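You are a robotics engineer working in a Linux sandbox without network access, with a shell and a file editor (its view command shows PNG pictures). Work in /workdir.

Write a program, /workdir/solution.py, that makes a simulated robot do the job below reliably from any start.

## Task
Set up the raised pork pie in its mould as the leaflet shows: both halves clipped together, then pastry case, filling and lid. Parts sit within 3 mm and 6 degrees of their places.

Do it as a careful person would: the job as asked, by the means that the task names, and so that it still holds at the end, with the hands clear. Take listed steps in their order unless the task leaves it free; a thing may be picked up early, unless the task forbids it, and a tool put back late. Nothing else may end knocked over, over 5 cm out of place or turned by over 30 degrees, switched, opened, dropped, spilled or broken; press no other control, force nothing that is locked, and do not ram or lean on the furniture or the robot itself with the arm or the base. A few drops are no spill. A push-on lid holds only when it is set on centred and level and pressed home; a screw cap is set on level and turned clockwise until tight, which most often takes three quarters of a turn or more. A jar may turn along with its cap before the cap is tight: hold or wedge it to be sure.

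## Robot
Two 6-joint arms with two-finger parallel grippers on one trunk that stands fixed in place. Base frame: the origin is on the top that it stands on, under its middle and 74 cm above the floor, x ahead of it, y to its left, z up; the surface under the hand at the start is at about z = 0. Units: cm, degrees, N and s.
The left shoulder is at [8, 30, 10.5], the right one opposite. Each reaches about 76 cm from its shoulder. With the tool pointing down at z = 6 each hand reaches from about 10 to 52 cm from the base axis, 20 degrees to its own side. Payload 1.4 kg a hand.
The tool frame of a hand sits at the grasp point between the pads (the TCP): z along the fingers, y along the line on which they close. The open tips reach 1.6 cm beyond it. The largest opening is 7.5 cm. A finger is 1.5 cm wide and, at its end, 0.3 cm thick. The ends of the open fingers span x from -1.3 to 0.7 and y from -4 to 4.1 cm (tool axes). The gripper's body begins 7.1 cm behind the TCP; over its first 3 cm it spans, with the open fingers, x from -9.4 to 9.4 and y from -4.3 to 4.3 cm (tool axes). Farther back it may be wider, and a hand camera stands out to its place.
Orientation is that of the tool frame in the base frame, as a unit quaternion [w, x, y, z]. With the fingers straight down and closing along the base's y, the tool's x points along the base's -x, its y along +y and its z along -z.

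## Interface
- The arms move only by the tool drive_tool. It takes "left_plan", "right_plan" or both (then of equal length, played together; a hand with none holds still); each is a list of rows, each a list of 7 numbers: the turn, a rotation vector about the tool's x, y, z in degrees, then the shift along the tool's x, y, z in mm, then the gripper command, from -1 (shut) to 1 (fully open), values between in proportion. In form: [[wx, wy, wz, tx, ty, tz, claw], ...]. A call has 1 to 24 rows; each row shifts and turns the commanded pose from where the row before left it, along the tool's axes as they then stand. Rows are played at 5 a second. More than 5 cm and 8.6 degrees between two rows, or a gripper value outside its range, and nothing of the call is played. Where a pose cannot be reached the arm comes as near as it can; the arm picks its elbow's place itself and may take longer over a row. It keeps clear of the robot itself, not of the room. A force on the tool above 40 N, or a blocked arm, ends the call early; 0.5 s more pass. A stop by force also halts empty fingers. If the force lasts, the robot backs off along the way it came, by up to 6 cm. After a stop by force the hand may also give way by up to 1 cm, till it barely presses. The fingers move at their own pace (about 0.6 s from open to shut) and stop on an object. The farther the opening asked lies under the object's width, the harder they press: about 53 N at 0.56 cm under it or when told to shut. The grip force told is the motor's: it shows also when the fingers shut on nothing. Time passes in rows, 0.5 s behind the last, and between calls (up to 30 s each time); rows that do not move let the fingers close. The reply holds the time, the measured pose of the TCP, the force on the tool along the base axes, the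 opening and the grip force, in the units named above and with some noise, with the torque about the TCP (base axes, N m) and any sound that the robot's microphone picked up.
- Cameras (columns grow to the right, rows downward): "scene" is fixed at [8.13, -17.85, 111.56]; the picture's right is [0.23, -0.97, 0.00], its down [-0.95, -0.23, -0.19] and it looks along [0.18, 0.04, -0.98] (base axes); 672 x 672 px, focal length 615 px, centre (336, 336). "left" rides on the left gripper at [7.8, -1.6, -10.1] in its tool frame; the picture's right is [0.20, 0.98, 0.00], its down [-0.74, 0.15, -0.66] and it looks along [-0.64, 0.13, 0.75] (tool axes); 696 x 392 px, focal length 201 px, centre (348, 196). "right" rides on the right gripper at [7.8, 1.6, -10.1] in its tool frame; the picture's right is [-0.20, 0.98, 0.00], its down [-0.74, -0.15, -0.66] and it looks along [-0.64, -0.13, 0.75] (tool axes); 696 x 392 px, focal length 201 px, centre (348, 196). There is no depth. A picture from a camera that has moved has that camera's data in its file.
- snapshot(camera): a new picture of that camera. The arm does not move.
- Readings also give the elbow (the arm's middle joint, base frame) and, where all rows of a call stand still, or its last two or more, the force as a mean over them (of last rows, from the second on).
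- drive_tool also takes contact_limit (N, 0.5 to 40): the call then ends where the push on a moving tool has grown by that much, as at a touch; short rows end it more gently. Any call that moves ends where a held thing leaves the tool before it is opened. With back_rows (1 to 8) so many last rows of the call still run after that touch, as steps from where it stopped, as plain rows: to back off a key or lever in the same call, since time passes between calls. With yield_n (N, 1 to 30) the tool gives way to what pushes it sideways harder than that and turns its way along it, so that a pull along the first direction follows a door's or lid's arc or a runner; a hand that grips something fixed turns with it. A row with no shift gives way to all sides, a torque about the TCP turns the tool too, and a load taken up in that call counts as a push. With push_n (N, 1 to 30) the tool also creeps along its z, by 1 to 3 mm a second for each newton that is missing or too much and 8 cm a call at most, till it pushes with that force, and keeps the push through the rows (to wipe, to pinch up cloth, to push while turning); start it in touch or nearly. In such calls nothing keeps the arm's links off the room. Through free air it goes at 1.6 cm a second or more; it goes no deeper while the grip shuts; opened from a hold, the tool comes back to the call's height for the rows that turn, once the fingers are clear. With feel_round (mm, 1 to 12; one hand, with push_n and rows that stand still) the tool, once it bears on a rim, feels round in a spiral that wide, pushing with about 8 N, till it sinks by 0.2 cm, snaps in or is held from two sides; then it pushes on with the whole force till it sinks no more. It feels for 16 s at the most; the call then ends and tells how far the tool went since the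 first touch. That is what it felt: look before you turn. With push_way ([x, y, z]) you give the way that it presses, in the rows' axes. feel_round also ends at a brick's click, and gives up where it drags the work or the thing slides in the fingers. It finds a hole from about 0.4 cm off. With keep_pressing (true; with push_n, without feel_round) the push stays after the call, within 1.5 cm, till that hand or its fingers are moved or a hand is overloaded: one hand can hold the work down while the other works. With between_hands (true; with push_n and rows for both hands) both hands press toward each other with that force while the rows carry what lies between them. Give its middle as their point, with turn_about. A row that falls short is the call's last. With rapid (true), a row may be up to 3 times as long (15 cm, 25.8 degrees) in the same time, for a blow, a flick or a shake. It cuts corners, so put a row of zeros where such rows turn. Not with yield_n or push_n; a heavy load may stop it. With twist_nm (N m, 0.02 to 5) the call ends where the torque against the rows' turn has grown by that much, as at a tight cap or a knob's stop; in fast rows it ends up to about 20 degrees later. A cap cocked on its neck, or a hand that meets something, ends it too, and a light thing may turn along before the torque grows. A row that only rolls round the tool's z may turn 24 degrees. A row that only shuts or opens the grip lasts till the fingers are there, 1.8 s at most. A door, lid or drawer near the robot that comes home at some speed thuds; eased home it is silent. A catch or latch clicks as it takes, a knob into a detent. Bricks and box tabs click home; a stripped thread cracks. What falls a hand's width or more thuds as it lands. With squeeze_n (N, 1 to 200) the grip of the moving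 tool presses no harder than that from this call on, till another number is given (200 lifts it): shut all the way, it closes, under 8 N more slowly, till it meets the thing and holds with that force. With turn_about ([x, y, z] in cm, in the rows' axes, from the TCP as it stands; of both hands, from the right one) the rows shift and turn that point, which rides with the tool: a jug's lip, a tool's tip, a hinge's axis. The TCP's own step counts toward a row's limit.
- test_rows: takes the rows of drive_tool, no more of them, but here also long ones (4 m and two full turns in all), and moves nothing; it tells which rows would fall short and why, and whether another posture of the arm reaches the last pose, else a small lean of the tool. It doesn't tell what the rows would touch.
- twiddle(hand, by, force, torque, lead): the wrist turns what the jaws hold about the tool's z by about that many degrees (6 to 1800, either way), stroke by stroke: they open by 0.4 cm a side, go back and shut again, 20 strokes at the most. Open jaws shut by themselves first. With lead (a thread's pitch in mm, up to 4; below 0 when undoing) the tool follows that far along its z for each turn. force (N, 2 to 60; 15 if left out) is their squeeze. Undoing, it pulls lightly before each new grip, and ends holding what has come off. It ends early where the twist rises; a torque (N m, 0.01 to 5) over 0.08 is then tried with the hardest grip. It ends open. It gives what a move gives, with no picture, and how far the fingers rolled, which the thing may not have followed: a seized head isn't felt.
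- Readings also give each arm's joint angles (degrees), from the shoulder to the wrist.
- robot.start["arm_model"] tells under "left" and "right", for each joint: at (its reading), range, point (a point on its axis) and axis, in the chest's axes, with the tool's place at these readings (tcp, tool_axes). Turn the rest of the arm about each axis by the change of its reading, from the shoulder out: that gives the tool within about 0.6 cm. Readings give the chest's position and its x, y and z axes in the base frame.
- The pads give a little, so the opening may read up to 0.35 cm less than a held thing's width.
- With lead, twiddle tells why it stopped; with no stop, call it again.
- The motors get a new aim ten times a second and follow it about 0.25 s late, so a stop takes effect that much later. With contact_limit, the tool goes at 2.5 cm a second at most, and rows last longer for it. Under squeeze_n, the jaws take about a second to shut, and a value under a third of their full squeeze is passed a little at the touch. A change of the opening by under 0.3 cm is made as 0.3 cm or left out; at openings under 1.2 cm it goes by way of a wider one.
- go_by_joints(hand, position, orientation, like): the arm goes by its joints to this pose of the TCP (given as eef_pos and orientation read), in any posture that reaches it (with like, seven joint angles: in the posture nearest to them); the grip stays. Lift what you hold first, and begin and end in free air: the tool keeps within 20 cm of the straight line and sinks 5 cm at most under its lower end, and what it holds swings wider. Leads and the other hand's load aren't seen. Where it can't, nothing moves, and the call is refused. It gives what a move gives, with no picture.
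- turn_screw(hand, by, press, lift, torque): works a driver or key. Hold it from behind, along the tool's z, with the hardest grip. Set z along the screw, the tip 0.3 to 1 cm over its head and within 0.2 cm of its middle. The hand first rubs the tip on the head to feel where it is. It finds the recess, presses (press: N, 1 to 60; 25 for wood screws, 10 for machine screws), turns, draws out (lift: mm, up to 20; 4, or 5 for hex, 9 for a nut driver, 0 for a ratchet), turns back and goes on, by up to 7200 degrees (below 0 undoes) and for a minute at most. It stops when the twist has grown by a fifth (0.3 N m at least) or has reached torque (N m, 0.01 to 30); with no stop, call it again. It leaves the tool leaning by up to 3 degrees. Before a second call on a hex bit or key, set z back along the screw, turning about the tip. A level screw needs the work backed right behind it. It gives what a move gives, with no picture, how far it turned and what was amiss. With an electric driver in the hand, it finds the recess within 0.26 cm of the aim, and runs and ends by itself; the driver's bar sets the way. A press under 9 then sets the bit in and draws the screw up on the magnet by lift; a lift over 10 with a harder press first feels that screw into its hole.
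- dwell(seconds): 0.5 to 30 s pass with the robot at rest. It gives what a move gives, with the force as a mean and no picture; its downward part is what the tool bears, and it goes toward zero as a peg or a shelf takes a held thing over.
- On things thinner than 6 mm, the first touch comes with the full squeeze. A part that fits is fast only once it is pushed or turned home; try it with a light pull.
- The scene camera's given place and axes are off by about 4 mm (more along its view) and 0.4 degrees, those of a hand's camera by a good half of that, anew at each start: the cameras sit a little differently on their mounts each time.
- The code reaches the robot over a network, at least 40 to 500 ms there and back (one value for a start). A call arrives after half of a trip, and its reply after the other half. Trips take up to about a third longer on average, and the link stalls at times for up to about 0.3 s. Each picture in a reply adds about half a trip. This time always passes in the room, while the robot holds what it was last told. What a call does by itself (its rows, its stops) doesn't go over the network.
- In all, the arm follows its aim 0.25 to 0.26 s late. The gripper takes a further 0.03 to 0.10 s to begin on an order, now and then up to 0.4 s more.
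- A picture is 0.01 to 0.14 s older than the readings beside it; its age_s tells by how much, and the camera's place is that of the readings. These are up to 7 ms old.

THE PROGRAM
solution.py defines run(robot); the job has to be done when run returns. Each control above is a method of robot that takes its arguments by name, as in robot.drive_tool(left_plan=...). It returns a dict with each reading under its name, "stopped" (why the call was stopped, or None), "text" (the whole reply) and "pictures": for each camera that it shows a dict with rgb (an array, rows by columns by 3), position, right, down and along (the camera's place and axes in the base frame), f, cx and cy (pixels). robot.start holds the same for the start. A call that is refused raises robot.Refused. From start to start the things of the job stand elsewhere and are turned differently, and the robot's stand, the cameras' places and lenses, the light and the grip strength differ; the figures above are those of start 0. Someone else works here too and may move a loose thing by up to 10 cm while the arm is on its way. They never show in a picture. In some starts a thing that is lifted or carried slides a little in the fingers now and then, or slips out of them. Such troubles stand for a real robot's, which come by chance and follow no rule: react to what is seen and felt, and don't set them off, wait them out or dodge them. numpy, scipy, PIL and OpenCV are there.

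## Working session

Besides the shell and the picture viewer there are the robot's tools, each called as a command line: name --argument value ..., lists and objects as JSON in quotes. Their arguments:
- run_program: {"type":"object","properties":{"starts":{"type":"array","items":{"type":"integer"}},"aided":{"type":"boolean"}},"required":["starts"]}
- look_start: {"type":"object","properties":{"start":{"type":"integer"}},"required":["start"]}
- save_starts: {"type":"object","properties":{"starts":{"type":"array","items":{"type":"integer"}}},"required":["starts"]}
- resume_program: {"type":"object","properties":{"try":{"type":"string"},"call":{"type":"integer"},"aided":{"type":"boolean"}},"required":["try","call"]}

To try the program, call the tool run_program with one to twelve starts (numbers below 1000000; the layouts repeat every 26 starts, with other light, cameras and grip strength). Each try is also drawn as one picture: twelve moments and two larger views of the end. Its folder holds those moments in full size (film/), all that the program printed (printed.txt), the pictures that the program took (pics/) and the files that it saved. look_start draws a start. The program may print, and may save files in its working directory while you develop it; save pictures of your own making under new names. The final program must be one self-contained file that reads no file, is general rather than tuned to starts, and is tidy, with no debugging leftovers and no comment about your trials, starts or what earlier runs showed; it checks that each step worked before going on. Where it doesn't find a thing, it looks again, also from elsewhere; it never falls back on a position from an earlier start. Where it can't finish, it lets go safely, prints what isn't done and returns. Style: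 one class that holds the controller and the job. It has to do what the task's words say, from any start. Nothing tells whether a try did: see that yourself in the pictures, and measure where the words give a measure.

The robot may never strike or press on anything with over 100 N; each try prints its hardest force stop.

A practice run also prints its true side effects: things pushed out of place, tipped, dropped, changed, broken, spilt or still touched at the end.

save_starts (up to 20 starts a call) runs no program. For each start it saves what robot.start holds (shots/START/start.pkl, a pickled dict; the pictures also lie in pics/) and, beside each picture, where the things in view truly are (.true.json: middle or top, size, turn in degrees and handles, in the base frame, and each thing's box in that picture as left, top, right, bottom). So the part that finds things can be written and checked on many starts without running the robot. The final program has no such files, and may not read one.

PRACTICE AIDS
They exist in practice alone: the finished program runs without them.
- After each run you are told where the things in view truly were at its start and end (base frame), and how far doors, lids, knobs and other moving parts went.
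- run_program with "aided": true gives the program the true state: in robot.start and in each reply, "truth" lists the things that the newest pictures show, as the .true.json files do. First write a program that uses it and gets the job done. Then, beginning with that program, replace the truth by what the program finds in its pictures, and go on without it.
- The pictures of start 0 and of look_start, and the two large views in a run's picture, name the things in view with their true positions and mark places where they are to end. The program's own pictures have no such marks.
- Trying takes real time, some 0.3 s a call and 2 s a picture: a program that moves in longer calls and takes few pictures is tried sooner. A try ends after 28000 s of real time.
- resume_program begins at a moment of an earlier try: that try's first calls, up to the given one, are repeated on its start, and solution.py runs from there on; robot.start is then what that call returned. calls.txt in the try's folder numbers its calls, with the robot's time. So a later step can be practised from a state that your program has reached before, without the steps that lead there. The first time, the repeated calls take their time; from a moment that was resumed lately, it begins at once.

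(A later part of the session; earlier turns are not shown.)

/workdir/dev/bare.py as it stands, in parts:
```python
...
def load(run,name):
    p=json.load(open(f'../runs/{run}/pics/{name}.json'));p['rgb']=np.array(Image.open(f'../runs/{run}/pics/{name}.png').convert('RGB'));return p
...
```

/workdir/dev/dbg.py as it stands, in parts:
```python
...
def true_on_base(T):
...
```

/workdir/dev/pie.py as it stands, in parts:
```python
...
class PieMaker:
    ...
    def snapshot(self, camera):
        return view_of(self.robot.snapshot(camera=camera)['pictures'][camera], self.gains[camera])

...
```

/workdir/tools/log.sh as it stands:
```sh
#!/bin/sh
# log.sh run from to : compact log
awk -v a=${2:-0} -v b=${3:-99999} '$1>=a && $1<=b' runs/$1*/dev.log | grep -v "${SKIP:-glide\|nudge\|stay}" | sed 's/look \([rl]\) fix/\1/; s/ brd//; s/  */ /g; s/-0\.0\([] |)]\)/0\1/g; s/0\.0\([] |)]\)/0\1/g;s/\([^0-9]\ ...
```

```bash
cd /workdir; cat dev/t_rel.py; for s in 104 105 126 127; do echo "== $s"; grep -n "take filling" runs/032_start$s/dev.log | cut -c1-60; a=$(grep "take filling" runs/032_start$s/dev.log | tail -1 | awk '{print $1}'); b=$(grep "SEATED filling" runs/032_start$s/dev.log | tail -1 | awk '{print $1}'); SKIP="stay" W=190 tools/log.sh 032_start$s $((b-22)) $b; done
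```

```text
"""true place of filling/case/lid just before and after release"""
import sys,pickle,glob,re
from dbg import *
for d in sorted(glob.glob('/workdir/runs/0[2-9]*')):
    try:L=open(d+'/dev.log').read().split('\n')
    except Exception:continue
    hits=[(i,l) for i,l in enumerate(L) if 'SEATED' in l and sys.argv[1] in l.split('TRUE')[0]]
    if not hits:continue
    st,calls=pickle.load(open(d+'/calls.pkl','rb'))
    for i,l in hits:
        c=int(l.split()[0]);b=[x for x in L[:i] if ' held ' in x][-1];c0=int(b.split()[0])
        f=lambda c:' '.join(x+')' for x in true_on_base(calls[c-1][2].get('truth')).split(') ') if x[:3] in sys.argv[2:])
        print(d[14:],re.search(r'at (\[.*?\])',b).group(1),f(c0),'->',f(c))
== 104
214:186  take filling right 0.8 [-0.56 2.25 2.05|-89.8 -7.9 
218:189  take filling right 0.8 [-0.56 2.25 2.05|-89.8 -7.9 
242:211  take filling right 3.2 [-0.54 0.00 4.18|0.0 -10.0 0
246:215  take filling right 3.2 [-0.54 0.00 4.18|0.0 -10.0 0
219 r .08 .88 filling .61/1.0[-20.72 9.67 131.3] e(.1 0 0 0 0/0)
220 nudge J2 .45(-.85) J3 .00(+.96) J4 .00(-.68)
221 nudge J2 .26(-.26) J4 .00(-.20)
222 r .05 .89 filling .61/1.0[-20.74 9.68 130.9] e(.1 0 0 -0 0/0)
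223 fingers 0 -> 4.4 6.8 N
224 glide r 1 [43. -6. 9.] miss [-.01 -.04 -.19]
225 r .05 .89 held .65 at [-20.60 9.72 2.70|-.6 -.9 130] e(0 .1 0 -1 1/0) Fz-1.3
227 glide r 2 [ 33. -27. 14.] miss [ .31 -.09 -.46]
228 r .04 .90 held .63 at [.09 .34 7.36|-.7 -.7 179.8] e(-.1 -.1 0 -1 1/1) Fz-.9 base .75/.6[-.02 .01 .1] base .75/.6[-.02 .01 .1] half .46/.4[.08 -.15 179.2] half .54/.3[-.03 .04 -1.3] case
229 glide r 1 [ 33. -26. 13.] miss [-.08 -.06 -.19]
230 r .02 .90 held .63 at [.03 -.06 6.70|.1 .9 -179.6] e(0 0 .1 -1 1/0) Fz.2 base .74/.6[-.02 .01 .1] base .74/.6[-.02 .01 .1] half .46/.4[.09 -.13 179.3] half .55/.3[-.02 .02 -1.3] case .70
231 nudge J3 -.35(+.27) J4 .00(-.38) J5 .00(-.26)
232 r .03 .90 held .64 at [-.05 .14 6.79|-.3 1.7 -179.6] e(0 -.1 0 -1 1/0) Fz-.6 base .76/.6[-.03 .01 .1] base .76/.6[-.03 .01 .1] half .43/.4[.10 -.12 179.4] half .54/.3[-.01 .02 -1.3] case
233 nudge J2 2.41(-.38)
234 r .04 .90 held .59 at [-.08 .07 5.86|.1 -1.7 -179.6] e(0 0 0 -1 1/2) Fz-2.3 base .73/.6[-.02 .01 .1] base .73/.6[-.02 .01 .1] half .49/.4[.10 -.12 179.5] half .55/.3[-.00 .01 -1.2] case 
235 glide r 1 [ 33. -27. 10.] miss [.09 .04 .14]
236 r .02 .88 held .65 at [-.17 .13 4.02|-.2 .1 -179.3] e(0 .1 0 -0 0/1) Fz-.8 base .71/.6[-.01 .02 0] base .71/.6[-.01 .02 0] half .43/.4[.09 -.11 179.6] half .50/.3[.00 -.00 -1.1] case .69
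237 nudge J3 .00(+.21) J4 .19(-.06) J5 .41(-.04) J6 .73(-.15)
238 r .03 .89 held .66 at [.03 -.08 4.01|.4 -.7 -179.9] e(0 0 0 0 1/1) Fz-2.2 base .72/.6[-.02 .02 .1] base .72/.6[-.02 .02 .1] half .45/.4[.09 -.12 179.7] half .50/.2[.01 -.01 -1.1] case .6
239 fingers 5.74 -> 5.7 0 N
240 glide r 1 [ 33. -27. 14.] miss [ .14 -.04 .16]
241 r .09 .90 base .78/.6[-.02 .01 .1] e(0 0 -.1 0 0/0)
241 inspect filling .83 [-.06 -.20 2.69|0 0 -179.1] e(.1 .1 -.1 -0 0/0)
241 unmoved half s.58 [.04 -.05 .30|0 0 -178.3]
241 unmoved half s.49 [.06 .10 .30|0 0 1.5]
241 unmoved clip s.64 [5.99 -.04 .30|0 0 -1.3]
241 unmoved clip s.71 [-5.99 -.08 .30|-.2 -.2 177.1]
241 SEATED filling True s.53 .23 .8 [-.05 -.22 1.20|.2 .2 -179.2] TRUE hal(0 -.05 0 0/0) hal(0 .05 0 0/0) cli(-.05 -.1 0 0/0) cli(.05 -.1 0 0/0) cas(0 -.1 0 0/0) fil(0 -.3 .1 1/0)
== 105
318:279  take filling right 2.2 [-0.49 0.00 4.20|0.0 -20.0 0
322:282  take filling right 2.2 [-0.49 0.00 4.20|0.0 -20.0 0
341:296  take filling right 2.4 [-0.54 0.00 4.18|0.0 -10.0 0
345:299  take filling right 2.4 [-0.54 0.00 4.18|0.0 -10.0 0
338 r .06 .91 held .61 at [-.01 -.16 6.00|.1 .6 179.8] e(0 -.1 .1 -1 0/1) Fz-.6 base .79/.6[-.04 .02 .2] base .79/.6[-.04 .02 .2] half .51/.3[-.04 .13 -.3] half .43/.4[-.02 -.10 178.5] case 
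339 nudge J2 -1.15(-.18) J3 .00(+.19)
340 r .05 .91 held .67 at [-.03 -.18 6.70|1.6 -.5 179.9] e(0 -.1 0 -1 1/1) Fz-.8 base .79/.6[-.02 .02 .1] base .79/.6[-.02 .02 .1] half .52/.3[-.05 .13 -.4] half .44/.4[-.02 -.10 178.5] case
341 nudge J2 .00(+.20) J3 -.43(+.85) J4 .00(+.23) J5 .62(-.23)
342 nudge J3 -1.12(+.09)
343 r .02 .91 held .68 at [-.11 .02 6.86|1.5 -1.1 179.9] e(0 0 0 -1 1/1) Fz-1.9 base .79/.6[-.03 .02 .1] base .79/.6[-.03 .02 .1] half .53/.3[-.07 .11 -.5] half .42/.4[-.02 -.11 178.5] case 
344 nudge J2 1.89(-.34)
345 r .04 .90 held .54 at [-.09 -.01 5.90|-.4 .3 179.8] e(0 -.1 0 -1 0/1) Fz-.7 base .76/.6[-.03 .02 .2] base .76/.6[-.03 .02 .2] half .53/.3[-.07 .11 -.5] half .45/.4[-.03 -.11 178.5] case 
346 glide r 1 [29. -2. 10.] miss [-.07 .01 -.24]
347 r .05 .88 held .59 at [.01 -.21 3.94|-.5 1.6 179.8] e(0 -.1 .1 -1 1/1) Fz.7 base .78/.7[-.04 .04 .1] base .78/.7[-.04 .04 .1] half .45/.3[-.06 .12 -.5] half .40/.4[-.02 -.11 178.4] case 
348 nudge J2 -.39(-.06) J3 .00(+.61) J4 .00(-.51)
349 r .03 .89 held .58 at [.02 -.24 4.00|.1 1.5 179.9] e(0 -.1 0 -1 1/1) Fz-1.1 base .78/.7[-.03 .05 .1] base .78/.7[-.03 .05 .1] half .49/.3[-.05 .13 -.5] half .45/.4[-.01 -.11 178.4] case 
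350 nudge J2 -.34(-.02)
351 r .04 .90 held .61 at [-.02 -.21 4.11|.4 .5 179.9] e(0 0 .1 -1 0/1) Fz-1.1 base .78/.7[-.04 .04 .1] base .78/.7[-.04 .04 .1] half .47/.3[-.04 .13 -.6] half .44/.4[.01 -.10 178.4] case .6
352 nudge J1 .00(-.26) J4 -.22(-.35) J5 .44(-.29) J6 -.15(+.16)
353 r .13 .89 held .64 at [-.26 .05 4.08|.9 -.6 179.8] e(0 0 0 -1 1/1) Fz-1.7 base .78/.6[-.00 .04 .2] base .78/.6[-.00 .04 .2] half .54/.3[-.03 .14 -.6] half .48/.4[.02 -.08 178.4] case .69
354 nudge J4 .49(-.35) J5 .29(-.29) J6 -.23(+.20)
355 r .04 .90 held .63 at [-.24 .00 4.09|-.8 .5 -180] e(0 0 0 -1 1/1) Fz-.6 base .78/.6[-.03 .03 .1] base .78/.6[-.03 .03 .1] half .52/.3[-.03 .13 -.6] half .46/.4[.01 -.09 178.4] case .68/.
356 nudge J4 .38(-.36) J5 .40(-.41) J6 -.06(-.03)
357 r .04 .90 held .64 at [-.22 -.00 4.09|.8 -.5 179.9] e(0 0 0 -1 1/1) Fz-.6 base .78/.6[-.02 .03 .2] base .78/.6[-.02 .03 .2] half .53/.3[-.03 .13 -.6] half .46/.4[.01 -.09 178.4] case .69
358 fingers 5.74 -> 5.7 0 N
359 glide r 1 [29. -2. 14.] miss [.07 .11 .26]
360 r .07 .91 base .81/.5[-.02 .00 .1] e(0 0 -.1 0 0/0)
360 inspect filling .79 [-.35 -.21 2.67|0 -.3 -180] e(0 .1 -.1 -0 0/0)
360 unmoved half s.59 [-.06 .11 .30|.2 0 -.4]
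360 unmoved half s.58 [-.01 -.05 .30|0 0 179.9]
360 unmoved clip s.64 [-6.19 -.03 .30|0 -.3 177.6]
360 unmoved clip s.68 [5.93 .04 .30|0 0 -.4]
360 SEATED filling True s.49 .40 .1 [-.33 -.22 1.20|0 0 179.9] TRUE hal(-.1 .05 0 0/0) hal(0 -.05 0 0/0) cli(-.05 0 0 0/0) cli(-.15 0 0 0/0) cas(-.1 -.1 0 0/0) fil(-.2 -.2 .1 0/0)
== 126
205:180  take filling right 0.8 [-0.56 2.25 2.05|-89.8 -7.9 
209:183  take filling right 0.8 [-0.56 2.25 2.05|-89.8 -7.9 
233:205  take filling right 3.1 [-0.49 0.00 4.20|0.0 -20.0 0
237:209  take filling right 3.1 [-0.49 0.00 4.20|0.0 -20.0 0
216 fingers 0 -> 4.46 3.1 N
217 glide r 1 [43. -1. 9.] miss [-.12 -.04 -.27]
218 r .09 .90 held .69 at [-21.51 9.11 2.59|-1.0 -.8 157.6] e(.1 .1 -.2 -1 1/0) Fz-1.3
220 glide r 2 [ 34. -23. 13.] miss [ .23 -.09 -.25]
221 r .09 .88 held .60 at [.15 .25 7.62|-.9 .4 180] e(0 -.1 0 -1 1/1) Fz-1.1 base .72/.5[-.00 -.01 0] base .72/.5[-.00 -.01 0] half .46/.3[-.07 .03 1.6] half .37/.4[.07 .12 178.1] case .64/.
222 glide r 1 [ 34. -23. 12.] miss [-.07 .05 .04]
223 r .06 .88 held .60 at [-.04 -.03 6.96|-.4 1.2 -179.9] e(-.1 -.1 0 -1 1/1) Fz-.4 base .71/.5[-.01 -.00 0] base .71/.5[-.01 -.00 0] half .45/.3[-.07 .03 1.5] half .39/.4[.09 .13 178.0] cas
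224 nudge J2 2.66(-.03) J3 .00(+.43) J4 .00(-.52)
225 r .04 .90 held .57 at [-.11 -.06 5.47|.4 -2.6 -179.8] e(0 0 0 -1 2/2) Fz.1 base .65/.5[.02 -.02 .1] base .65/.5[.02 -.02 .1] half .43/.3[-.06 .06 1.7] half .40/.4[.09 .14 177.9] case .61
226 glide r 1 [ 34. -23. 10.] miss [-.14 -.02 -.07]
227 r .01 .91 held .65 at [.04 -.22 4.26|.1 1.9 179.6] e(-.1 -.1 .1 -1 1/1) Fz-1.4 base .66/.5[.04 -.01 .1] base .66/.5[.04 -.01 .1] half .45/.3[-.06 .08 1.6] half .38/.4[.09 .13 177.9] case
228 nudge J2 .00(-.32) J3 .00(+.41) J4 -.38(-.43) J5 -.01(-.07) J6 -.40(-.06)
229 r .07 .90 held .68 at [-.10 .08 4.19|-.3 .3 -179.6] e(0 0 0 -2 0/1) Fz-.1 base .65/.5[.04 -.02 .1] base .65/.5[.04 -.02 .1] half .47/.3[-.07 .08 1.7] half .38/.4[.09 .13 177.9] case .58/
230 nudge J4 .12(+.29) J5 .25(-.19) J6 .43(+.06)
231 r .05 .90 held .65 at [-.01 -.13 4.22|.2 1.2 179.7] e(0 -.1 .1 -1 1/1) Fz-1.9 base .65/.5[.07 -.01 .1] base .65/.5[.07 -.01 .1] half .46/.3[-.09 .09 1.6] half .37/.4[.08 .13 177.9] case 
232 nudge J1 .00(-.15) J4 -.19(-.27) J5 .08(-.05) J6 -.34(-.07)
233 r .07 .90 held .68 at [-.11 .16 4.20|-.2 .5 -179.8] e(0 0 0 -1 0/1) Fz-.6 base .63/.5[.08 -.01 .1] base .63/.5[.08 -.01 .1] half .45/.3[-.09 .09 1.6] half .34/.4[.08 .14 178.0] case .58/
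234 nudge J4 .31(-.20) J5 .22(-.09) J6 .23(+.14)
235 r .05 .91 held .70 at [-.05 .07 4.20|-.1 .1 -179.9] e(0 -.1 .1 -1 0/1) Fz-1.9 base .66/.5[.08 -.01 .1] base .66/.5[.08 -.01 .1] half .47/.3[-.09 .10 1.7] half .36/.4[.08 .13 177.9] case 
236 fingers 5.74 -> 5.77 .1 N
237 glide r 1 [ 34. -23. 14.] miss [.1 .02 .08]
238 r .05 .90 base .77/.4[.04 -.00 0] e(0 0 -.1 -0 0/0)
238 inspect filling .81 [-.27 -.08 2.70|-.1 -.1 -179.2] e(0 .1 0 -0 0/0)
238 unmoved half s.43 [-.05 .10 .30|0 0 -1.6]
238 unmoved half s.46 [.01 -.08 .30|0 0 -178.1]
238 unmoved clip s.64 [6.00 .05 .30|.1 0 -.4]
238 unmoved clip s.74 [-6.06 -.05 .30|0 0 179.8]
238 SEATED filling True s.51 .32 .8 [-.31 -.08 1.20|0 0 -179.2] TRUE hal(-.1 .05 0 0/0) hal(-.1 -.05 0 0/0) cli(-.05 0 0 0/0) cli(.05 -.1 0 1/0) cas(-.2 0 0 1/0) fil(-.2 -.1 .1 1/0)
== 127
305:276  take filling right 1.1 [0.56 2.25 2.05|10.7 122.0 1
309:280  take filling right 1.0 [0.56 2.25 2.05|10.7 122.0 1
333:304  take filling left 3.1 [0.49 -0.00 4.20|31.3 -0.0 17
337:307  take filling left 3.2 [0.49 -0.00 4.20|31.3 -0.0 17
326 nudge J2 -.13(-.10) J3 .00(+.18) J4 .00(-.22) J5 -.56(+.08) J6 -1.16(+.39)
327 l .07 .83 held .61 at [.16 .08 6.95|.9 .7 -179.8] e(0 .2 0 0 1/1) Fz-2.6 base .61/.4[.01 -.04 .3] base .61/.4[.01 -.04 .3] half .40/.3[.06 .15 -.9] half .33/.4[.12 -.13 -178.5] case .56/
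328 nudge J2 1.60(-.13) J3 .00(-.65) J4 .00(+.46)
329 l .07 .85 held .61 at [.11 .06 6.09|-.7 -.5 -179.8] e(0 .2 0 0 1/1) Fz-.6 base .59/.4[.09 -.03 .2] base .59/.4[.09 -.03 .2] half .35/.3[.06 .14 -.9] half .31/.4[.12 -.13 -178.6] case .55
330 nudge J2 -.89(+.55) J3 .00(-.34) J4 .00(+.24)
331 l .07 .85 held .62 at [.19 .12 6.52|0 .1 -179.6] e(0 .1 .1 0 0/1) Fz-1.5 base .63/.4[.08 -.03 .1] base .63/.4[.08 -.03 .1] half .38/.3[.05 .14 -.9] half .35/.4[.12 -.13 -178.6] case .55/
332 nudge J2 -.51(-.36) J3 .00(+1.21) J4 .34(+.13)
333 nudge J1 .00(-.17) J2 -.33(+.10) J4 -1.03(+.02) J5 .00(-.18)
334 nudge J1 .00(+.17) J3 .00(+.24) J5 -.36(-.19)
335 l .04 .85 held .64 at [-.12 .21 6.86|-.1 1.2 -179.4] e(0 .1 0 1 1/0) Fz-.1 base .65/.4[.11 -.03 .1] base .65/.4[.11 -.03 .1] half .37/.3[.05 .14 -.9] half .39/.4[.12 -.14 -178.7] case .5
336 nudge J3 .00(-.33) J4 .00(+.33) J5 .64(-.03)
337 l .03 .84 held .62 at [-.04 .01 6.89|.2 .7 -179.8] e(0 .1 0 0 0/1) Fz-1.3 base .65/.4[.11 -.02 .3] base .65/.4[.11 -.02 .3] half .36/.3[.05 .14 -.9] half .36/.4[.11 -.14 -178.7] case .55
338 nudge J2 1.53(-.39)
339 l .03 .86 held .58 at [-.05 -.06 6.00|-1.0 -.6 -179.5] e(0 .1 0 0 1/2) Fz-1.9 base .64/.4[.10 -.03 .1] base .64/.4[.10 -.03 .1] half .36/.3[.05 .14 -.9] half .38/.4[.11 -.14 -178.7] case
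340 glide l 1 [35. -6. 10.] miss [-.01 .04 -.2 ]
341 l .10 .86 held .51 at [.08 -.04 3.70|.7 .6 179.0] e(0 .1 .1 -1 1/2) Fz-.4 base .63/.4[.05 -.03 .1] base .63/.4[.05 -.03 .1] half .41/.3[.06 .14 -.8] half .34/.4[.11 -.14 -178.6] case .56
342 nudge J2 -.37(+.07) J3 .00(+.39) J4 .00(-.31) J6 .00(+.23)
343 l .07 .85 held .54 at [.12 -.03 3.85|.2 .5 178.6] e(0 .1 .1 -0 0/1) Fz-2.1 base .61/.4[.08 -.05 0] base .61/.4[.08 -.05 0] half .38/.3[.05 .15 -.8] half .35/.4[.10 -.13 -178.6] case .57/
344 nudge J4 -.01(-.14) J5 -.53(+.17) J6 -1.33(+.26)
345 l .03 .85 held .51 at [.07 -.02 3.85|.5 .6 179.4] e(0 0 .1 -1 0/1) Fz-1.3 base .63/.4[.04 -.04 .2] base .63/.4[.04 -.04 .2] half .36/.3[.06 .15 -.8] half .35/.4[.11 -.12 -178.6] case .57
346 fingers 5.74 -> 5.78 .1 N
347 glide l 1 [35. -6. 14.] miss [ .01 -.07 .69]
348 l .05 .84 base .69/.4[.08 -.02 .4] e(0 0 -.1 0 0/0)
348 inspect filling .72 [.23 -.19 2.72|0 0 179.5] e(0 -.1 -.1 -1 0/0)
348 unmoved half s.44 [-.22 .09 .30|0 0 .9]
348 unmoved half s.44 [.04 -.13 .30|0 0 177.9]
348 unmoved clip s.59 [6.11 -.04 .30|0 0 .1]
348 unmoved clip s.45 [-5.81 .08 .30|0 0 179.7]
348 SEATED filling True s.42 .23 .9 [.14 -.18 1.20|-.1 -.3 179.2] TRUE hal(0 .05 0 0/0) hal(0 -.15 0 -1/0) cli(.05 -.1 0 0/0) cli(.15 0 0 0/0) cas(0 -.1 0 0/0) fil(0 -.2 .1 0/0)
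```

```bash
cd /workdir/dev; export OMP_NUM_THREADS=1; python3 t_rel.py filling fil cas; python3 - <<'EOF'
import json
for t in json.load(open('/workdir/shots/1/pics/000_scene.true.json'))['things']:print({k:v for k,v in t.items() if k!='box'})
EOF
```

```text
020_start12 [0.13 0.06 3.91|0.3 -0.2 -179.8] cas(0.3 0.1 0.0 -1/0) fil(0.3 0 3.0 0/7)) -> cas(0.3 0 0.0 -2/0) fil(0.5 0.1 0.1 -2/0))
022_start0 [0.00 0.04 3.76|-0.3 -0.2 -179.3] cas(0 0 0.0 2/0) fil(0 0 2.5 1/1)) -> cas(0 -0.1 0.0 2/0) fil(0 -0.1 0.1 1/0))
024_start16 [-0.04 0.06 3.93|0.7 -0.2 1.0] cas(0 0 0.0 1/0) fil(0 -0.1 2.8 2/1)) -> cas(0 0.1 0.0 1/0) fil(0.1 0.2 0.1 1/0))
024_start21 [-0.00 0.08 3.98|0.1 0.5 -178.5] cas(0.2 0.1 0.0 2/0) fil(0.3 0.1 3.0 3/4)) -> cas(0.2 0.1 0.0 2/0) fil(0.4 0.1 0.1 3/0))
026_start1 [-0.13 -0.06 3.84|-0.1 0.3 179.6] cas(-0.3 0 0.0 0/0) fil(-0.3 0 2.5 1/1)) -> cas(-0.3 0 0.0 0/0) fil(-0.3 0 0.1 1/0))
026_start2 [-0.04 -0.08 3.93|-0.3 0.5 179.4] cas(-0.1 -0.1 0.0 0/0) fil(-0.1 -0.1 2.8 -5/1)) -> cas(-0.1 -0.2 0.0 -1/0) fil(-0.19 -0.3 0.1 -3/0))
028_start10 [-0.04 -0.10 3.92|-0.1 0.1 -0.1] cas(0.1 0 0.0 -1/0) fil(0.1 -0.1 2.6 -6/0)) -> cas(0.1 0 0.0 -1/0) fil(0.1 -0.1 0.1 -6/0))
028_start3 [0.02 0.03 4.00|-0.2 -0.0 0.2] cas(0.1 0.1 0.0 0/0) fil(0.1 0.1 2.8 -1/1)) -> cas(0 0.1 0.0 0/0) fil(0.1 0.1 0.1 -1/0))
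028_start5 [-0.00 -0.03 3.92|0.3 0.0 -0.0] cas(-0.1 0 0.0 1/0) fil(-0.1 -0.1 2.8 1/1)) -> cas(-0.1 0 0.0 1/0) fil(-0.1 0.1 0.1 0/0))
031_start113 [0.08 -0.13 3.78|0.1 -0.7 -178.9] cas(-0.1 0 0.0 -2/0) fil(0.1 -0.1 2.5 2/1)) -> cas(-0.1 0.1 0.0 -2/0) fil(0.1 -0.1 0.1 2/0))
031_start119 [0.00 0.03 4.24|0.8 -0.1 179.7] cas(-0.2 0.1 0.0 -1/0) fil(-0.1 0.1 3.0 1/1)) -> cas(-0.2 0.2 0.0 0/0) fil(-0.2 0.1 0.1 2/0))
031_start121 [0.01 -0.02 4.01|-0.0 -0.2 -179.9] cas(-0.1 0.2 0.0 -2/0) fil(0 0 2.9 0/1)) -> cas(0 0.1 0.0 -1/0) fil(0.1 -0.1 0.1 1/0))
031_start122 [-0.02 0.01 4.47|-0.1 2.1 -179.8] cas(0 0.1 0.0 1/0) fil(0 0 3.1 -1/1)) -> cas(0 0.1 0.0 1/0) fil(0.1 0.1 0.1 -2/0))
031_start123 [0.17 -0.06 4.04|0.6 -0.9 -180.0] cas(0.1 0 0.0 0/0) fil(0.2 -0.1 2.9 1/1)) -> cas(0.1 -0.1 0.0 0/0) fil(0.2 -0.2 0.1 1/0))
031_start124 [0.00 -0.00 3.94|-0.4 0.1 179.9] cas(0 0.1 0.0 -1/0) fil(0 0 2.6 1/1)) -> cas(0 0.1 0.0 -1/0) fil(0 0 0.1 1/0))
032_start104 [0.03 -0.08 4.01|0.4 -0.7 -179.9] cas(0 0.1 0.0 0/0) fil(0 -0.1 2.9 0/1)) -> cas(0 -0.1 0.0 0/0) fil(0 -0.3 0.1 1/0))
032_start105 [-0.22 -0.00 4.09|0.8 -0.5 179.9] cas(0 0 0.0 0/0) fil(-0.2 0 2.9 1/1)) -> cas(-0.1 -0.1 0.0 0/0) fil(-0.2 -0.2 0.1 0/0))
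032_start126 [-0.05 0.07 4.20|-0.1 0.1 -179.9] cas(-0.1 0 0.0 1/0) fil(-0.1 0.1 3.0 1/1)) -> cas(-0.2 0 0.0 1/0) fil(-0.2 -0.1 0.1 1/0))
032_start127 [0.07 -0.02 3.85|0.5 0.6 179.4] cas(0 0 0.0 0/0) fil(0.1 0 2.5 0/1)) -> cas(0 -0.1 0.0 0/0) fil(0 -0.2 0.1 0/0))
{'name': 'mould half', 'centre': [26.0, 23.8, 3.9], 'size': [13.2, 3.3, 5.2], 'yaw': 76.0, 'tilt': 21, 'foot_top_z': [0.0, 7.7]}
{'name': 'mould half', 'centre': [40.5, 0.3, 4.1], 'size': [13.2, 3.3, 5.2], 'yaw': 128.0, 'tilt': 0, 'foot_top_z': [1.5, 6.7]}
{'name': 'mould clip', 'centre': [19.5, 11.0, 4.3], 'size': [1.6, 1.2, 5.6], 'yaw': -90.0, 'tilt': 0, 'foot_top_z': [1.5, 7.1]}
{'name': 'mould clip', 'centre': [19.5, -15.0, 4.3], 'size': [1.6, 1.2, 5.6], 'yaw': -90.0, 'tilt': 0, 'foot_top_z': [1.5, 7.1]}
{'name': 'pastry case', 'centre': [41.2, -16.7, 4.3], 'size': [8.8, 6.0, 5.6], 'yaw': 64.0, 'tilt': 0, 'foot_top_z': [1.5, 7.1]}
{'name': 'pork filling', 'centre': [37.9, -26.0, 3.6], 'size': [7.4, 4.6, 4.1], 'yaw': 6.0, 'tilt': 0, 'foot_top_z': [1.5, 5.6]}
{'name': 'pastry lid', 'centre': [28.5, -22.0, 3.7], 'size': [9.2, 6.4, 2.8], 'yaw': -90.0, 'tilt': 0, 'foot_top_z': [2.3, 5.1]}
{'name': 'mould base', 'centre': [29.0, -2.0, 1.9], 'size': [16.0, 9.0, 0.7], 'yaw': -90.0, 'tilt': 0, 'foot_top_z': [1.5, 2.2]}
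{'name': 'red prep board', 'centre': [29.0, -2.0, 1.8], 'size': [56.0, 28.0, 3.5], 'yaw': -90.0, 'tilt': 0, 'foot_top_z': [0.0, 3.5]}
{'name': 'pork pie leaflet', 'centre': [57.8, -1.2, 13.3], 'size': [42.0, 19.3, 26.5], 'yaw': -88.0, 'tilt': 0, 'foot_top_z': [0.0, 26.5]}
```

```bash
cd /workdir; cat stub.py; cat > dev/x_rel.py <<'EOF'
import sys,json
sys.path.insert(0,'/workdir/dev')
from dbg import true_on_base
def run(robot):
    cfg=json.load(open('/workdir/dev/x.json'));side=cfg['side']
    print(true_on_base(robot.snapshot(camera=side).get('truth')))
    for o,rows,kw in cfg['steps']:
        r=robot.drive_tool(**{side+'_plan':[[0,0,0,0,0,0,o/3.75-1]]*rows},**kw)
        print(o,r[side+'_gripper_width'],r[side+'_grasp_force'],r[side+'_eef_pos'],r['stopped'],true_on_base(robot.snapshot(camera=side).get('truth')))
EOF
cp dev/x_rel.py solution.py; echo '{"side":"right","steps":[[4.8,4,{}],[5.74,3,{}]]}' > dev/x.json; sed -n 236,241p runs/032_start104/calls.txt | cut -c1-150
```

```text
import sys
sys.path.insert(0,'/workdir/dev')
import harness
def run(robot): harness.go(robot)
236 588.4 s snapshot
237 591.0 s drive_tool
238 591.2 s snapshot
239 592.8 s drive_tool
240 596.3 s drive_tool
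241 596.4 s snapshot
```

resume_program --try "032_start104" --call 238 --aided true

```text
start 104: the program ran to its end; ended at 595 s after 5 calls; force stops 0; side effects: none; picture: runs/033_start104/film.png
truly, at the start (base frame, cm): mould half middle [28.0, -5.2, 4.1], turned -19.0 degrees; mould half middle [44.2, -12.6, 4.1], turned 18.0 degrees; mould clip middle [24.5, -14.0, 4.3], turned -90.0 degrees; mould clip middle [24.5, -40.0, 4.3], turned -90.0 degrees; pastry case middle [45.8, -46.5, 4.3], turned 142.0 degrees; pork filling middle [16.8, -48.5, 2.3], turned 92.0 degrees; pastry lid middle [33.5, -47.0, 3.7], turned -90.0 degrees; mould base middle [34.0, -27.0, 1.9], turned -90.0 degrees; red prep board middle [34.0, -27.0, 1.8], turned -90.0 degrees
truly, at the end (base frame, cm): mould half middle [32.3, -27.0, 4.4], turned 90.0 degrees; mould half middle [35.7, -27.0, 4.4], turned -90.0 degrees; mould clip middle [33.9, -33.1, 4.6], turned -90.0 degrees; mould clip middle [33.9, -20.9, 4.6], turned 90.0 degrees; pastry case middle [33.9, -27.0, 5.0], turned -90.0 degrees; pork filling middle [33.7, -27.0, 4.8], turned -89.0 degrees; mould base middle [34.0, -27.0, 1.9], turned -90.0 degrees; red prep board middle [34.0, -27.0, 1.8], turned -90.0 degrees; pork pie leaflet middle [62.7, -16.3, 13.3], turned -91.0 degrees
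hal(0 -0.05 0.0 0/0) hal(0 0.05 0.0 0/0) cli(-0.05 -0.1 0.0 0/0) cli(0.05 -0.1 0.0 0/0) cas(0 0.1 0.0 0/0) fil(0 -0.1 2.9 0/1)
4.8 4.8 0.1 [34.06, -27.53, 9.97] None hal(0 -0.05 0.0 0/0) hal(0 0.05 0.0 0/0) cli(-0.05 -0.1 0.0 0/0) cli(0.05 -0.1 0.0 0/0) cas(0 -0.1 0.0 0/0) fil(0 -0.3 0.1 1/0)
5.74 5.7 0.0 [34.05, -27.49, 9.96] None hal(0 -0.05 0.0 0/0) hal(0 0.05 0.0 0/0) cli(-0.05 -0.1 0.0 0/0) cli(0.05 -0.1 0.0 0/0) cas(0 -0.1 0.0 0/0) fil(0 -0.3 0.1 1/0)
```

```bash
cd /workdir; cat > dev/x_rel.py <<'EOF'
import sys,json
sys.path.insert(0,'/workdir/dev')
from dbg import true_on_base
def run(robot):
    q=json.load(open('/workdir/dev/x.json'));cfg=q.pop(0);json.dump(q,open('/workdir/dev/x.json','w'));side=cfg.get('side','right')
    def show(r):print(r[side+'_gripper_width'],r[side+'_grasp_force'],r[side+'_eef_pos'],r[side+'_orientation'],r['stopped'],true_on_base(robot.snapshot(camera=side).get('truth')).split('cli')[-1][20:])
    print(cfg)
    if 'move' in cfg:
        n=6;show(robot.drive_tool(**{side+'_plan':[[x/n for x in cfg['move']]+[-1]]*n+[[0]*6+[-1]]*2}))
    for o,rows,kw in cfg.get('steps',[[5.74,3,{}]]):
        show(robot.drive_tool(**{side+'_plan':[[0,0,0,0,0,0,o/3.75-1]]*rows},**kw))
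EOF
cp dev/x_rel.py solution.py; echo '[{"move":[2.5,0,0,0,0,0]},{"move":[-2.5,0,0,0,0,0]},{"move":[0,2.5,0,0,0,0]},{"move":[0,0,0,-1,0,7]}]' > dev/x.json
```

```text
(no output)
```

resume_program --try "032_start104" --call 238 --aided true

```text
start 104: the program ran to its end; ended at 595 s after 4 calls; force stops 0; side effects: none; picture: runs/034_start104/film.png
truly, at the start (base frame, cm): mould half middle [28.0, -5.2, 4.1], turned -19.0 degrees; mould half middle [44.2, -12.6, 4.1], turned 18.0 degrees; mould clip middle [24.5, -14.0, 4.3], turned -90.0 degrees; mould clip middle [24.5, -40.0, 4.3], turned -90.0 degrees; pastry case middle [45.8, -46.5, 4.3], turned 142.0 degrees; pork filling middle [16.8, -48.5, 2.3], turned 92.0 degrees; pastry lid middle [33.5, -47.0, 3.7], turned -90.0 degrees; mould base middle [34.0, -27.0, 1.9], turned -90.0 degrees; red prep board middle [34.0, -27.0, 1.8], turned -90.0 degrees
truly, at the end (base frame, cm): mould half middle [32.3, -27.0, 4.4], turned 90.0 degrees; mould half middle [35.7, -27.0, 4.4], turned -90.0 degrees; mould clip middle [33.9, -33.1, 4.6], turned -90.0 degrees; mould clip middle [33.9, -20.9, 4.6], turned 90.0 degrees; pastry case middle [34.0, -27.0, 5.0], turned -91.0 degrees; pork filling middle [33.9, -27.0, 4.8], turned -90.0 degrees; mould base middle [34.0, -27.0, 1.9], turned -90.0 degrees; red prep board middle [34.0, -27.0, 1.8], turned -90.0 degrees; pork pie leaflet middle [62.7, -16.3, 13.3], turned -91.0 degrees
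{'move': [2.5, 0, 0, 0, 0, 0]}
4.4 6.4 [33.86, -27.51, 9.81] [-0.066, 0.706, -0.703, -0.053] None cas(0 0 0.0 -1/0) fil(0 -0.2 2.9 0/1)
5.7 0.0 [33.86, -27.55, 9.97] [-0.069, 0.707, -0.702, -0.051] None cas(0 0 0.0 -1/0) fil(0 -0.1 0.1 0/0)
```

resume_program --try "032_start104" --call 238 --aided true

```text
start 104: the program ran to its end; ended at 595 s after 4 calls; force stops 0; side effects: none; picture: runs/035_start104/film.png
truly, at the start (base frame, cm): mould half middle [28.0, -5.2, 4.1], turned -19.0 degrees; mould half middle [44.2, -12.6, 4.1], turned 18.0 degrees; mould clip middle [24.5, -14.0, 4.3], turned -90.0 degrees; mould clip middle [24.5, -40.0, 4.3], turned -90.0 degrees; pastry case middle [45.8, -46.5, 4.3], turned 142.0 degrees; pork filling middle [16.8, -48.5, 2.3], turned 92.0 degrees; pastry lid middle [33.5, -47.0, 3.7], turned -90.0 degrees; mould base middle [34.0, -27.0, 1.9], turned -90.0 degrees; red prep board middle [34.0, -27.0, 1.8], turned -90.0 degrees
truly, at the end (base frame, cm): mould half middle [32.2, -27.0, 4.4], turned 90.0 degrees; mould half middle [35.7, -27.0, 4.4], turned -90.0 degrees; mould clip middle [33.9, -33.1, 4.6], turned -90.0 degrees; mould clip middle [33.9, -20.9, 4.6], turned 90.0 degrees; pastry case middle [33.8, -27.0, 5.0], turned -90.0 degrees; pork filling middle [33.6, -27.0, 4.8], turned -90.0 degrees; pastry lid middle [33.5, -47.0, 3.7], turned -90.0 degrees; mould base middle [34.0, -27.0, 1.9], turned -90.0 degrees; red prep board middle [34.0, -27.0, 1.8], turned -90.0 degrees; pork pie leaflet middle [62.7, -16.3, 13.3], turned -91.0 degrees
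{'move': [-2.5, 0, 0, 0, 0, 0]}
4.4 6.4 [33.85, -27.56, 9.86] [-0.039, 0.708, -0.701, -0.075] None cas(0 -0.1 0.0 0/0) fil(0.1 -0.3 2.9 1/3)
5.7 0.1 [33.87, -27.54, 9.87] [-0.039, 0.708, -0.701, -0.075] None cas(0 -0.2 0.0 0/0) fil(0 -0.4 0.1 0/0)
```

resume_program --try "032_start104" --call 238 --aided true

```text
start 104: the program ran to its end; ended at 595 s after 4 calls; force stops 0; side effects: none; picture: runs/036_start104/film.png
truly, at the start (base frame, cm): mould half middle [28.0, -5.2, 4.1], turned -19.0 degrees; mould half middle [44.2, -12.6, 4.1], turned 18.0 degrees; mould clip middle [24.5, -14.0, 4.3], turned -90.0 degrees; mould clip middle [24.5, -40.0, 4.3], turned -90.0 degrees; pastry case middle [45.8, -46.5, 4.3], turned 142.0 degrees; pork filling middle [16.8, -48.5, 2.3], turned 92.0 degrees; pastry lid middle [33.5, -47.0, 3.7], turned -90.0 degrees; mould base middle [34.0, -27.0, 1.9], turned -90.0 degrees; red prep board middle [34.0, -27.0, 1.8], turned -90.0 degrees
truly, at the end (base frame, cm): mould half middle [32.3, -27.0, 4.4], turned 90.0 degrees; mould half middle [35.7, -27.0, 4.4], turned -90.0 degrees; mould clip middle [33.9, -33.1, 4.6], turned -90.0 degrees; mould clip middle [33.9, -20.9, 4.6], turned 90.0 degrees; pastry case middle [34.0, -27.0, 5.0], turned -91.0 degrees; pork filling middle [33.9, -27.2, 4.8], turned -89.0 degrees; mould base middle [34.0, -27.0, 1.9], turned -90.0 degrees; red prep board middle [34.0, -27.0, 1.8], turned -90.0 degrees; pork pie leaflet middle [62.7, -16.3, 13.3], turned -91.0 degrees
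{'move': [0, 2.5, 0, 0, 0, 0]}
4.4 6.7 [34.01, -27.47, 9.84] [-0.042, 0.711, -0.7, -0.052] None cas(0 0 0.0 -1/0) fil(0.1 -0.1 2.8 1/2)
5.7 0.1 [33.96, -27.47, 9.84] [-0.041, 0.71, -0.701, -0.053] None cas(0 0 0.0 -1/0) fil(0.2 -0.1 0.1 1/0)
```

resume_program --try "032_start104" --call 238 --aided true

```text
start 104: the program ran to its end; ended at 595 s after 4 calls; force stops 0; side effects: gm case is still touched; picture: runs/037_start104/film.png
truly, at the start (base frame, cm): mould half middle [28.0, -5.2, 4.1], turned -19.0 degrees; mould half middle [44.2, -12.6, 4.1], turned 18.0 degrees; mould clip middle [24.5, -14.0, 4.3], turned -90.0 degrees; mould clip middle [24.5, -40.0, 4.3], turned -90.0 degrees; pastry case middle [45.8, -46.5, 4.3], turned 142.0 degrees; pork filling middle [16.8, -48.5, 2.3], turned 92.0 degrees; pastry lid middle [33.5, -47.0, 3.7], turned -90.0 degrees; mould base middle [34.0, -27.0, 1.9], turned -90.0 degrees; red prep board middle [34.0, -27.0, 1.8], turned -90.0 degrees
truly, at the end (base frame, cm): mould half middle [32.3, -27.0, 4.4], turned 90.0 degrees; mould half middle [35.7, -27.0, 4.4], turned -90.0 degrees; mould clip middle [33.9, -33.1, 4.6], turned -90.0 degrees; mould clip middle [33.9, -20.9, 4.6], turned 90.0 degrees; pastry case middle [34.0, -27.0, 4.9], turned -90.0 degrees; pork filling middle [34.2, -27.1, 4.7], turned -91.0 degrees; mould base middle [34.0, -27.0, 1.9], turned -90.0 degrees; red prep board middle [34.0, -27.0, 1.8], turned -90.0 degrees; pork pie leaflet middle [62.7, -16.3, 13.3], turned -91.0 degrees
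{'move': [0, 0, 0, -1, 0, 7]}
4.4 6.7 [33.9, -27.41, 9.29] [-0.053, 0.708, -0.701, -0.064] None cas(0 0 -0.1 -1/0) fil(0 -0.2 2.2 0/1)
5.7 0.0 [33.87, -27.42, 9.33] [-0.051, 0.709, -0.701, -0.062] None cas(0 0 -0.1 0/0) fil(0.1 0.2 -0.1 -1/0)
```

```bash
cd /workdir; cat > dev/x_rel.py <<'EOF'
import sys,json
sys.path.insert(0,'/workdir/dev')
from dbg import true_on_base
def run(robot):
    q=json.load(open('/workdir/dev/x.json'));cfg=q.pop(0);json.dump(q,open('/workdir/dev/x.json','w'));side=cfg.get('side','right')
    def show(r):print(r[side+'_gripper_width'],r[side+'_grasp_force'],r[side+'_eef_pos'],r['stopped'],true_on_base(robot.snapshot(camera=side).get('truth')))
    for mv,o,rows,kw in cfg['steps']:
        show(robot.drive_tool(**{side+'_plan':[[x/rows for x in mv or [0]*6]+[o/3.75-1]]*rows+[[0]*6+[o/3.75-1]]*2},**kw))
EOF
cp dev/x_rel.py solution.py; echo '[{"steps":[[0,7.4,3,{}],[[0,0,0,1.5,0,9],7.4,6,{}],[0,0,8,{"squeeze_n":5}],[0,7.4,3,{}]]}]' > dev/x.json
```

```text
(no output)
```

resume_program --try "032_start104" --call 238 --aided true

```text
start 104: the program ran to its end; ended at 606 s after 8 calls; force stops 0; side effects: none; picture: runs/038_start104/film.png
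truly, at the start (base frame, cm): mould half middle [28.0, -5.2, 4.1], turned -19.0 degrees; mould half middle [44.2, -12.6, 4.1], turned 18.0 degrees; mould clip middle [24.5, -14.0, 4.3], turned -90.0 degrees; mould clip middle [24.5, -40.0, 4.3], turned -90.0 degrees; pastry case middle [45.8, -46.5, 4.3], turned 142.0 degrees; pork filling middle [16.8, -48.5, 2.3], turned 92.0 degrees; pastry lid middle [33.5, -47.0, 3.7], turned -90.0 degrees; mould base middle [34.0, -27.0, 1.9], turned -90.0 degrees; red prep board middle [34.0, -27.0, 1.8], turned -90.0 degrees
truly, at the end (base frame, cm): mould half middle [32.3, -27.0, 4.4], turned 90.0 degrees; mould half middle [35.7, -27.0, 4.4], turned -90.0 degrees; mould clip middle [33.9, -33.1, 4.6], turned -90.0 degrees; mould clip middle [33.9, -20.9, 4.6], turned 90.0 degrees; pastry case middle [33.9, -27.0, 5.0], turned -90.0 degrees; pork filling middle [33.8, -27.0, 4.8], turned -89.0 degrees; mould base middle [34.0, -27.0, 1.9], turned -90.0 degrees; red prep board middle [34.0, -27.0, 1.8], turned -90.0 degrees; pork pie leaflet middle [62.7, -16.3, 13.3], turned -91.0 degrees
7.4 0.1 [34.04, -27.54, 9.97] None hal(0 -0.05 0.0 0/0) hal(0 0.05 0.0 0/0) cli(-0.05 -0.1 0.0 0/0) cli(0.05 -0.1 0.0 0/0) cas(0 -0.1 0.0 0/0) fil(0 -0.3 0.1 1/0)
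7.4 0.0 [33.92, -27.53, 9.32] None hal(0 -0.05 0.0 0/0) hal(0 0.05 0.0 0/0) cli(-0.05 -0.1 0.0 0/0) cli(0.05 -0.1 0.0 0/0) cas(0 -0.1 0.0 0/0) fil(0 -0.3 0.1 1/0)
0.0 27.2 [33.93, -27.56, 9.35] None hal(0 -0.05 0.0 0/0) hal(0 0.05 0.0 0/0) cli(-0.05 -0.1 0.0 0/0) cli(0.05 -0.1 0.0 0/0) cas(0 -0.1 0.0 0/0) fil(0 -0.2 0.1 1/0)
7.38 0.0 [34.1, -27.51, 9.44] None hal(0 -0.05 0.0 0/0) hal(0 0.05 0.0 0/0) cli(-0.05 -0.1 0.0 0/0) cli(0.05 -0.1 0.0 0/0) cas(0 -0.1 0.0 0/0) fil(0 -0.2 0.1 1/0)
```

```bash
cd /workdir; echo '[{"steps":[[0,7.4,3,{}],[[0,0,0,2.5,1,13],7.4,6,{}],[0,0,8,{"squeeze_n":5}],[0,7.4,3,{}]]}]' > dev/x.json
```

```text
(no output)
```

resume_program --try "032_start104" --call 238 --aided true

```text
start 104: the program ran to its end; ended at 602 s after 8 calls; force stops 0; side effects: none; picture: runs/039_start104/film.png
truly, at the start (base frame, cm): mould half middle [28.0, -5.2, 4.1], turned -19.0 degrees; mould half middle [44.2, -12.6, 4.1], turned 18.0 degrees; mould clip middle [24.5, -14.0, 4.3], turned -90.0 degrees; mould clip middle [24.5, -40.0, 4.3], turned -90.0 degrees; pastry case middle [45.8, -46.5, 4.3], turned 142.0 degrees; pork filling middle [16.8, -48.5, 2.3], turned 92.0 degrees; pastry lid middle [33.5, -47.0, 3.7], turned -90.0 degrees; mould base middle [34.0, -27.0, 1.9], turned -90.0 degrees; red prep board middle [34.0, -27.0, 1.8], turned -90.0 degrees
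truly, at the end (base frame, cm): mould half middle [32.2, -27.0, 4.4], turned 90.0 degrees; mould half middle [35.7, -27.0, 4.4], turned -90.0 degrees; mould clip middle [33.9, -33.1, 4.6], turned -90.0 degrees; mould clip middle [33.9, -20.9, 4.6], turned 90.0 degrees; pastry case middle [33.8, -27.0, 5.0], turned -90.0 degrees; pork filling middle [33.8, -27.0, 4.8], turned -90.0 degrees; mould base middle [34.0, -27.0, 1.9], turned -90.0 degrees; red prep board middle [34.0, -27.0, 1.8], turned -90.0 degrees; pork pie leaflet middle [62.7, -16.3, 13.3], turned -91.0 degrees
7.4 0.1 [34.04, -27.54, 9.97] None hal(0 -0.05 0.0 0/0) hal(0 0.05 0.0 0/0) cli(-0.05 -0.1 0.0 0/0) cli(0.05 -0.1 0.0 0/0) cas(0 -0.1 0.0 0/0) fil(0 -0.3 0.1 1/0)
7.4 0.0 [33.81, -27.57, 8.83] None hal(0 -0.05 0.0 0/0) hal(0 0.05 0.0 0/0) cli(-0.05 -0.1 0.0 0/0) cli(0.05 -0.1 0.0 0/0) cas(0 -0.1 0.0 0/0) fil(0 -0.3 0.1 1/0)
5.5 5.5 [33.86, -27.59, 8.81] None hal(0 -0.15 0.0 0/0) hal(0 0.05 0.0 0/0) cli(-0.05 -0.1 0.0 0/0) cli(0.05 -0.1 0.0 0/0) cas(0 -0.2 0.0 0/0) fil(0 -0.2 0.1 0/0)
7.4 0.1 [33.85, -27.58, 8.81] None hal(0 -0.15 0.0 0/0) hal(0 0.05 0.0 0/0) cli(-0.05 -0.1 0.0 0/0) cli(0.05 -0.1 0.0 0/0) cas(0 -0.2 0.0 0/0) fil(0 -0.2 0.1 0/0)
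```

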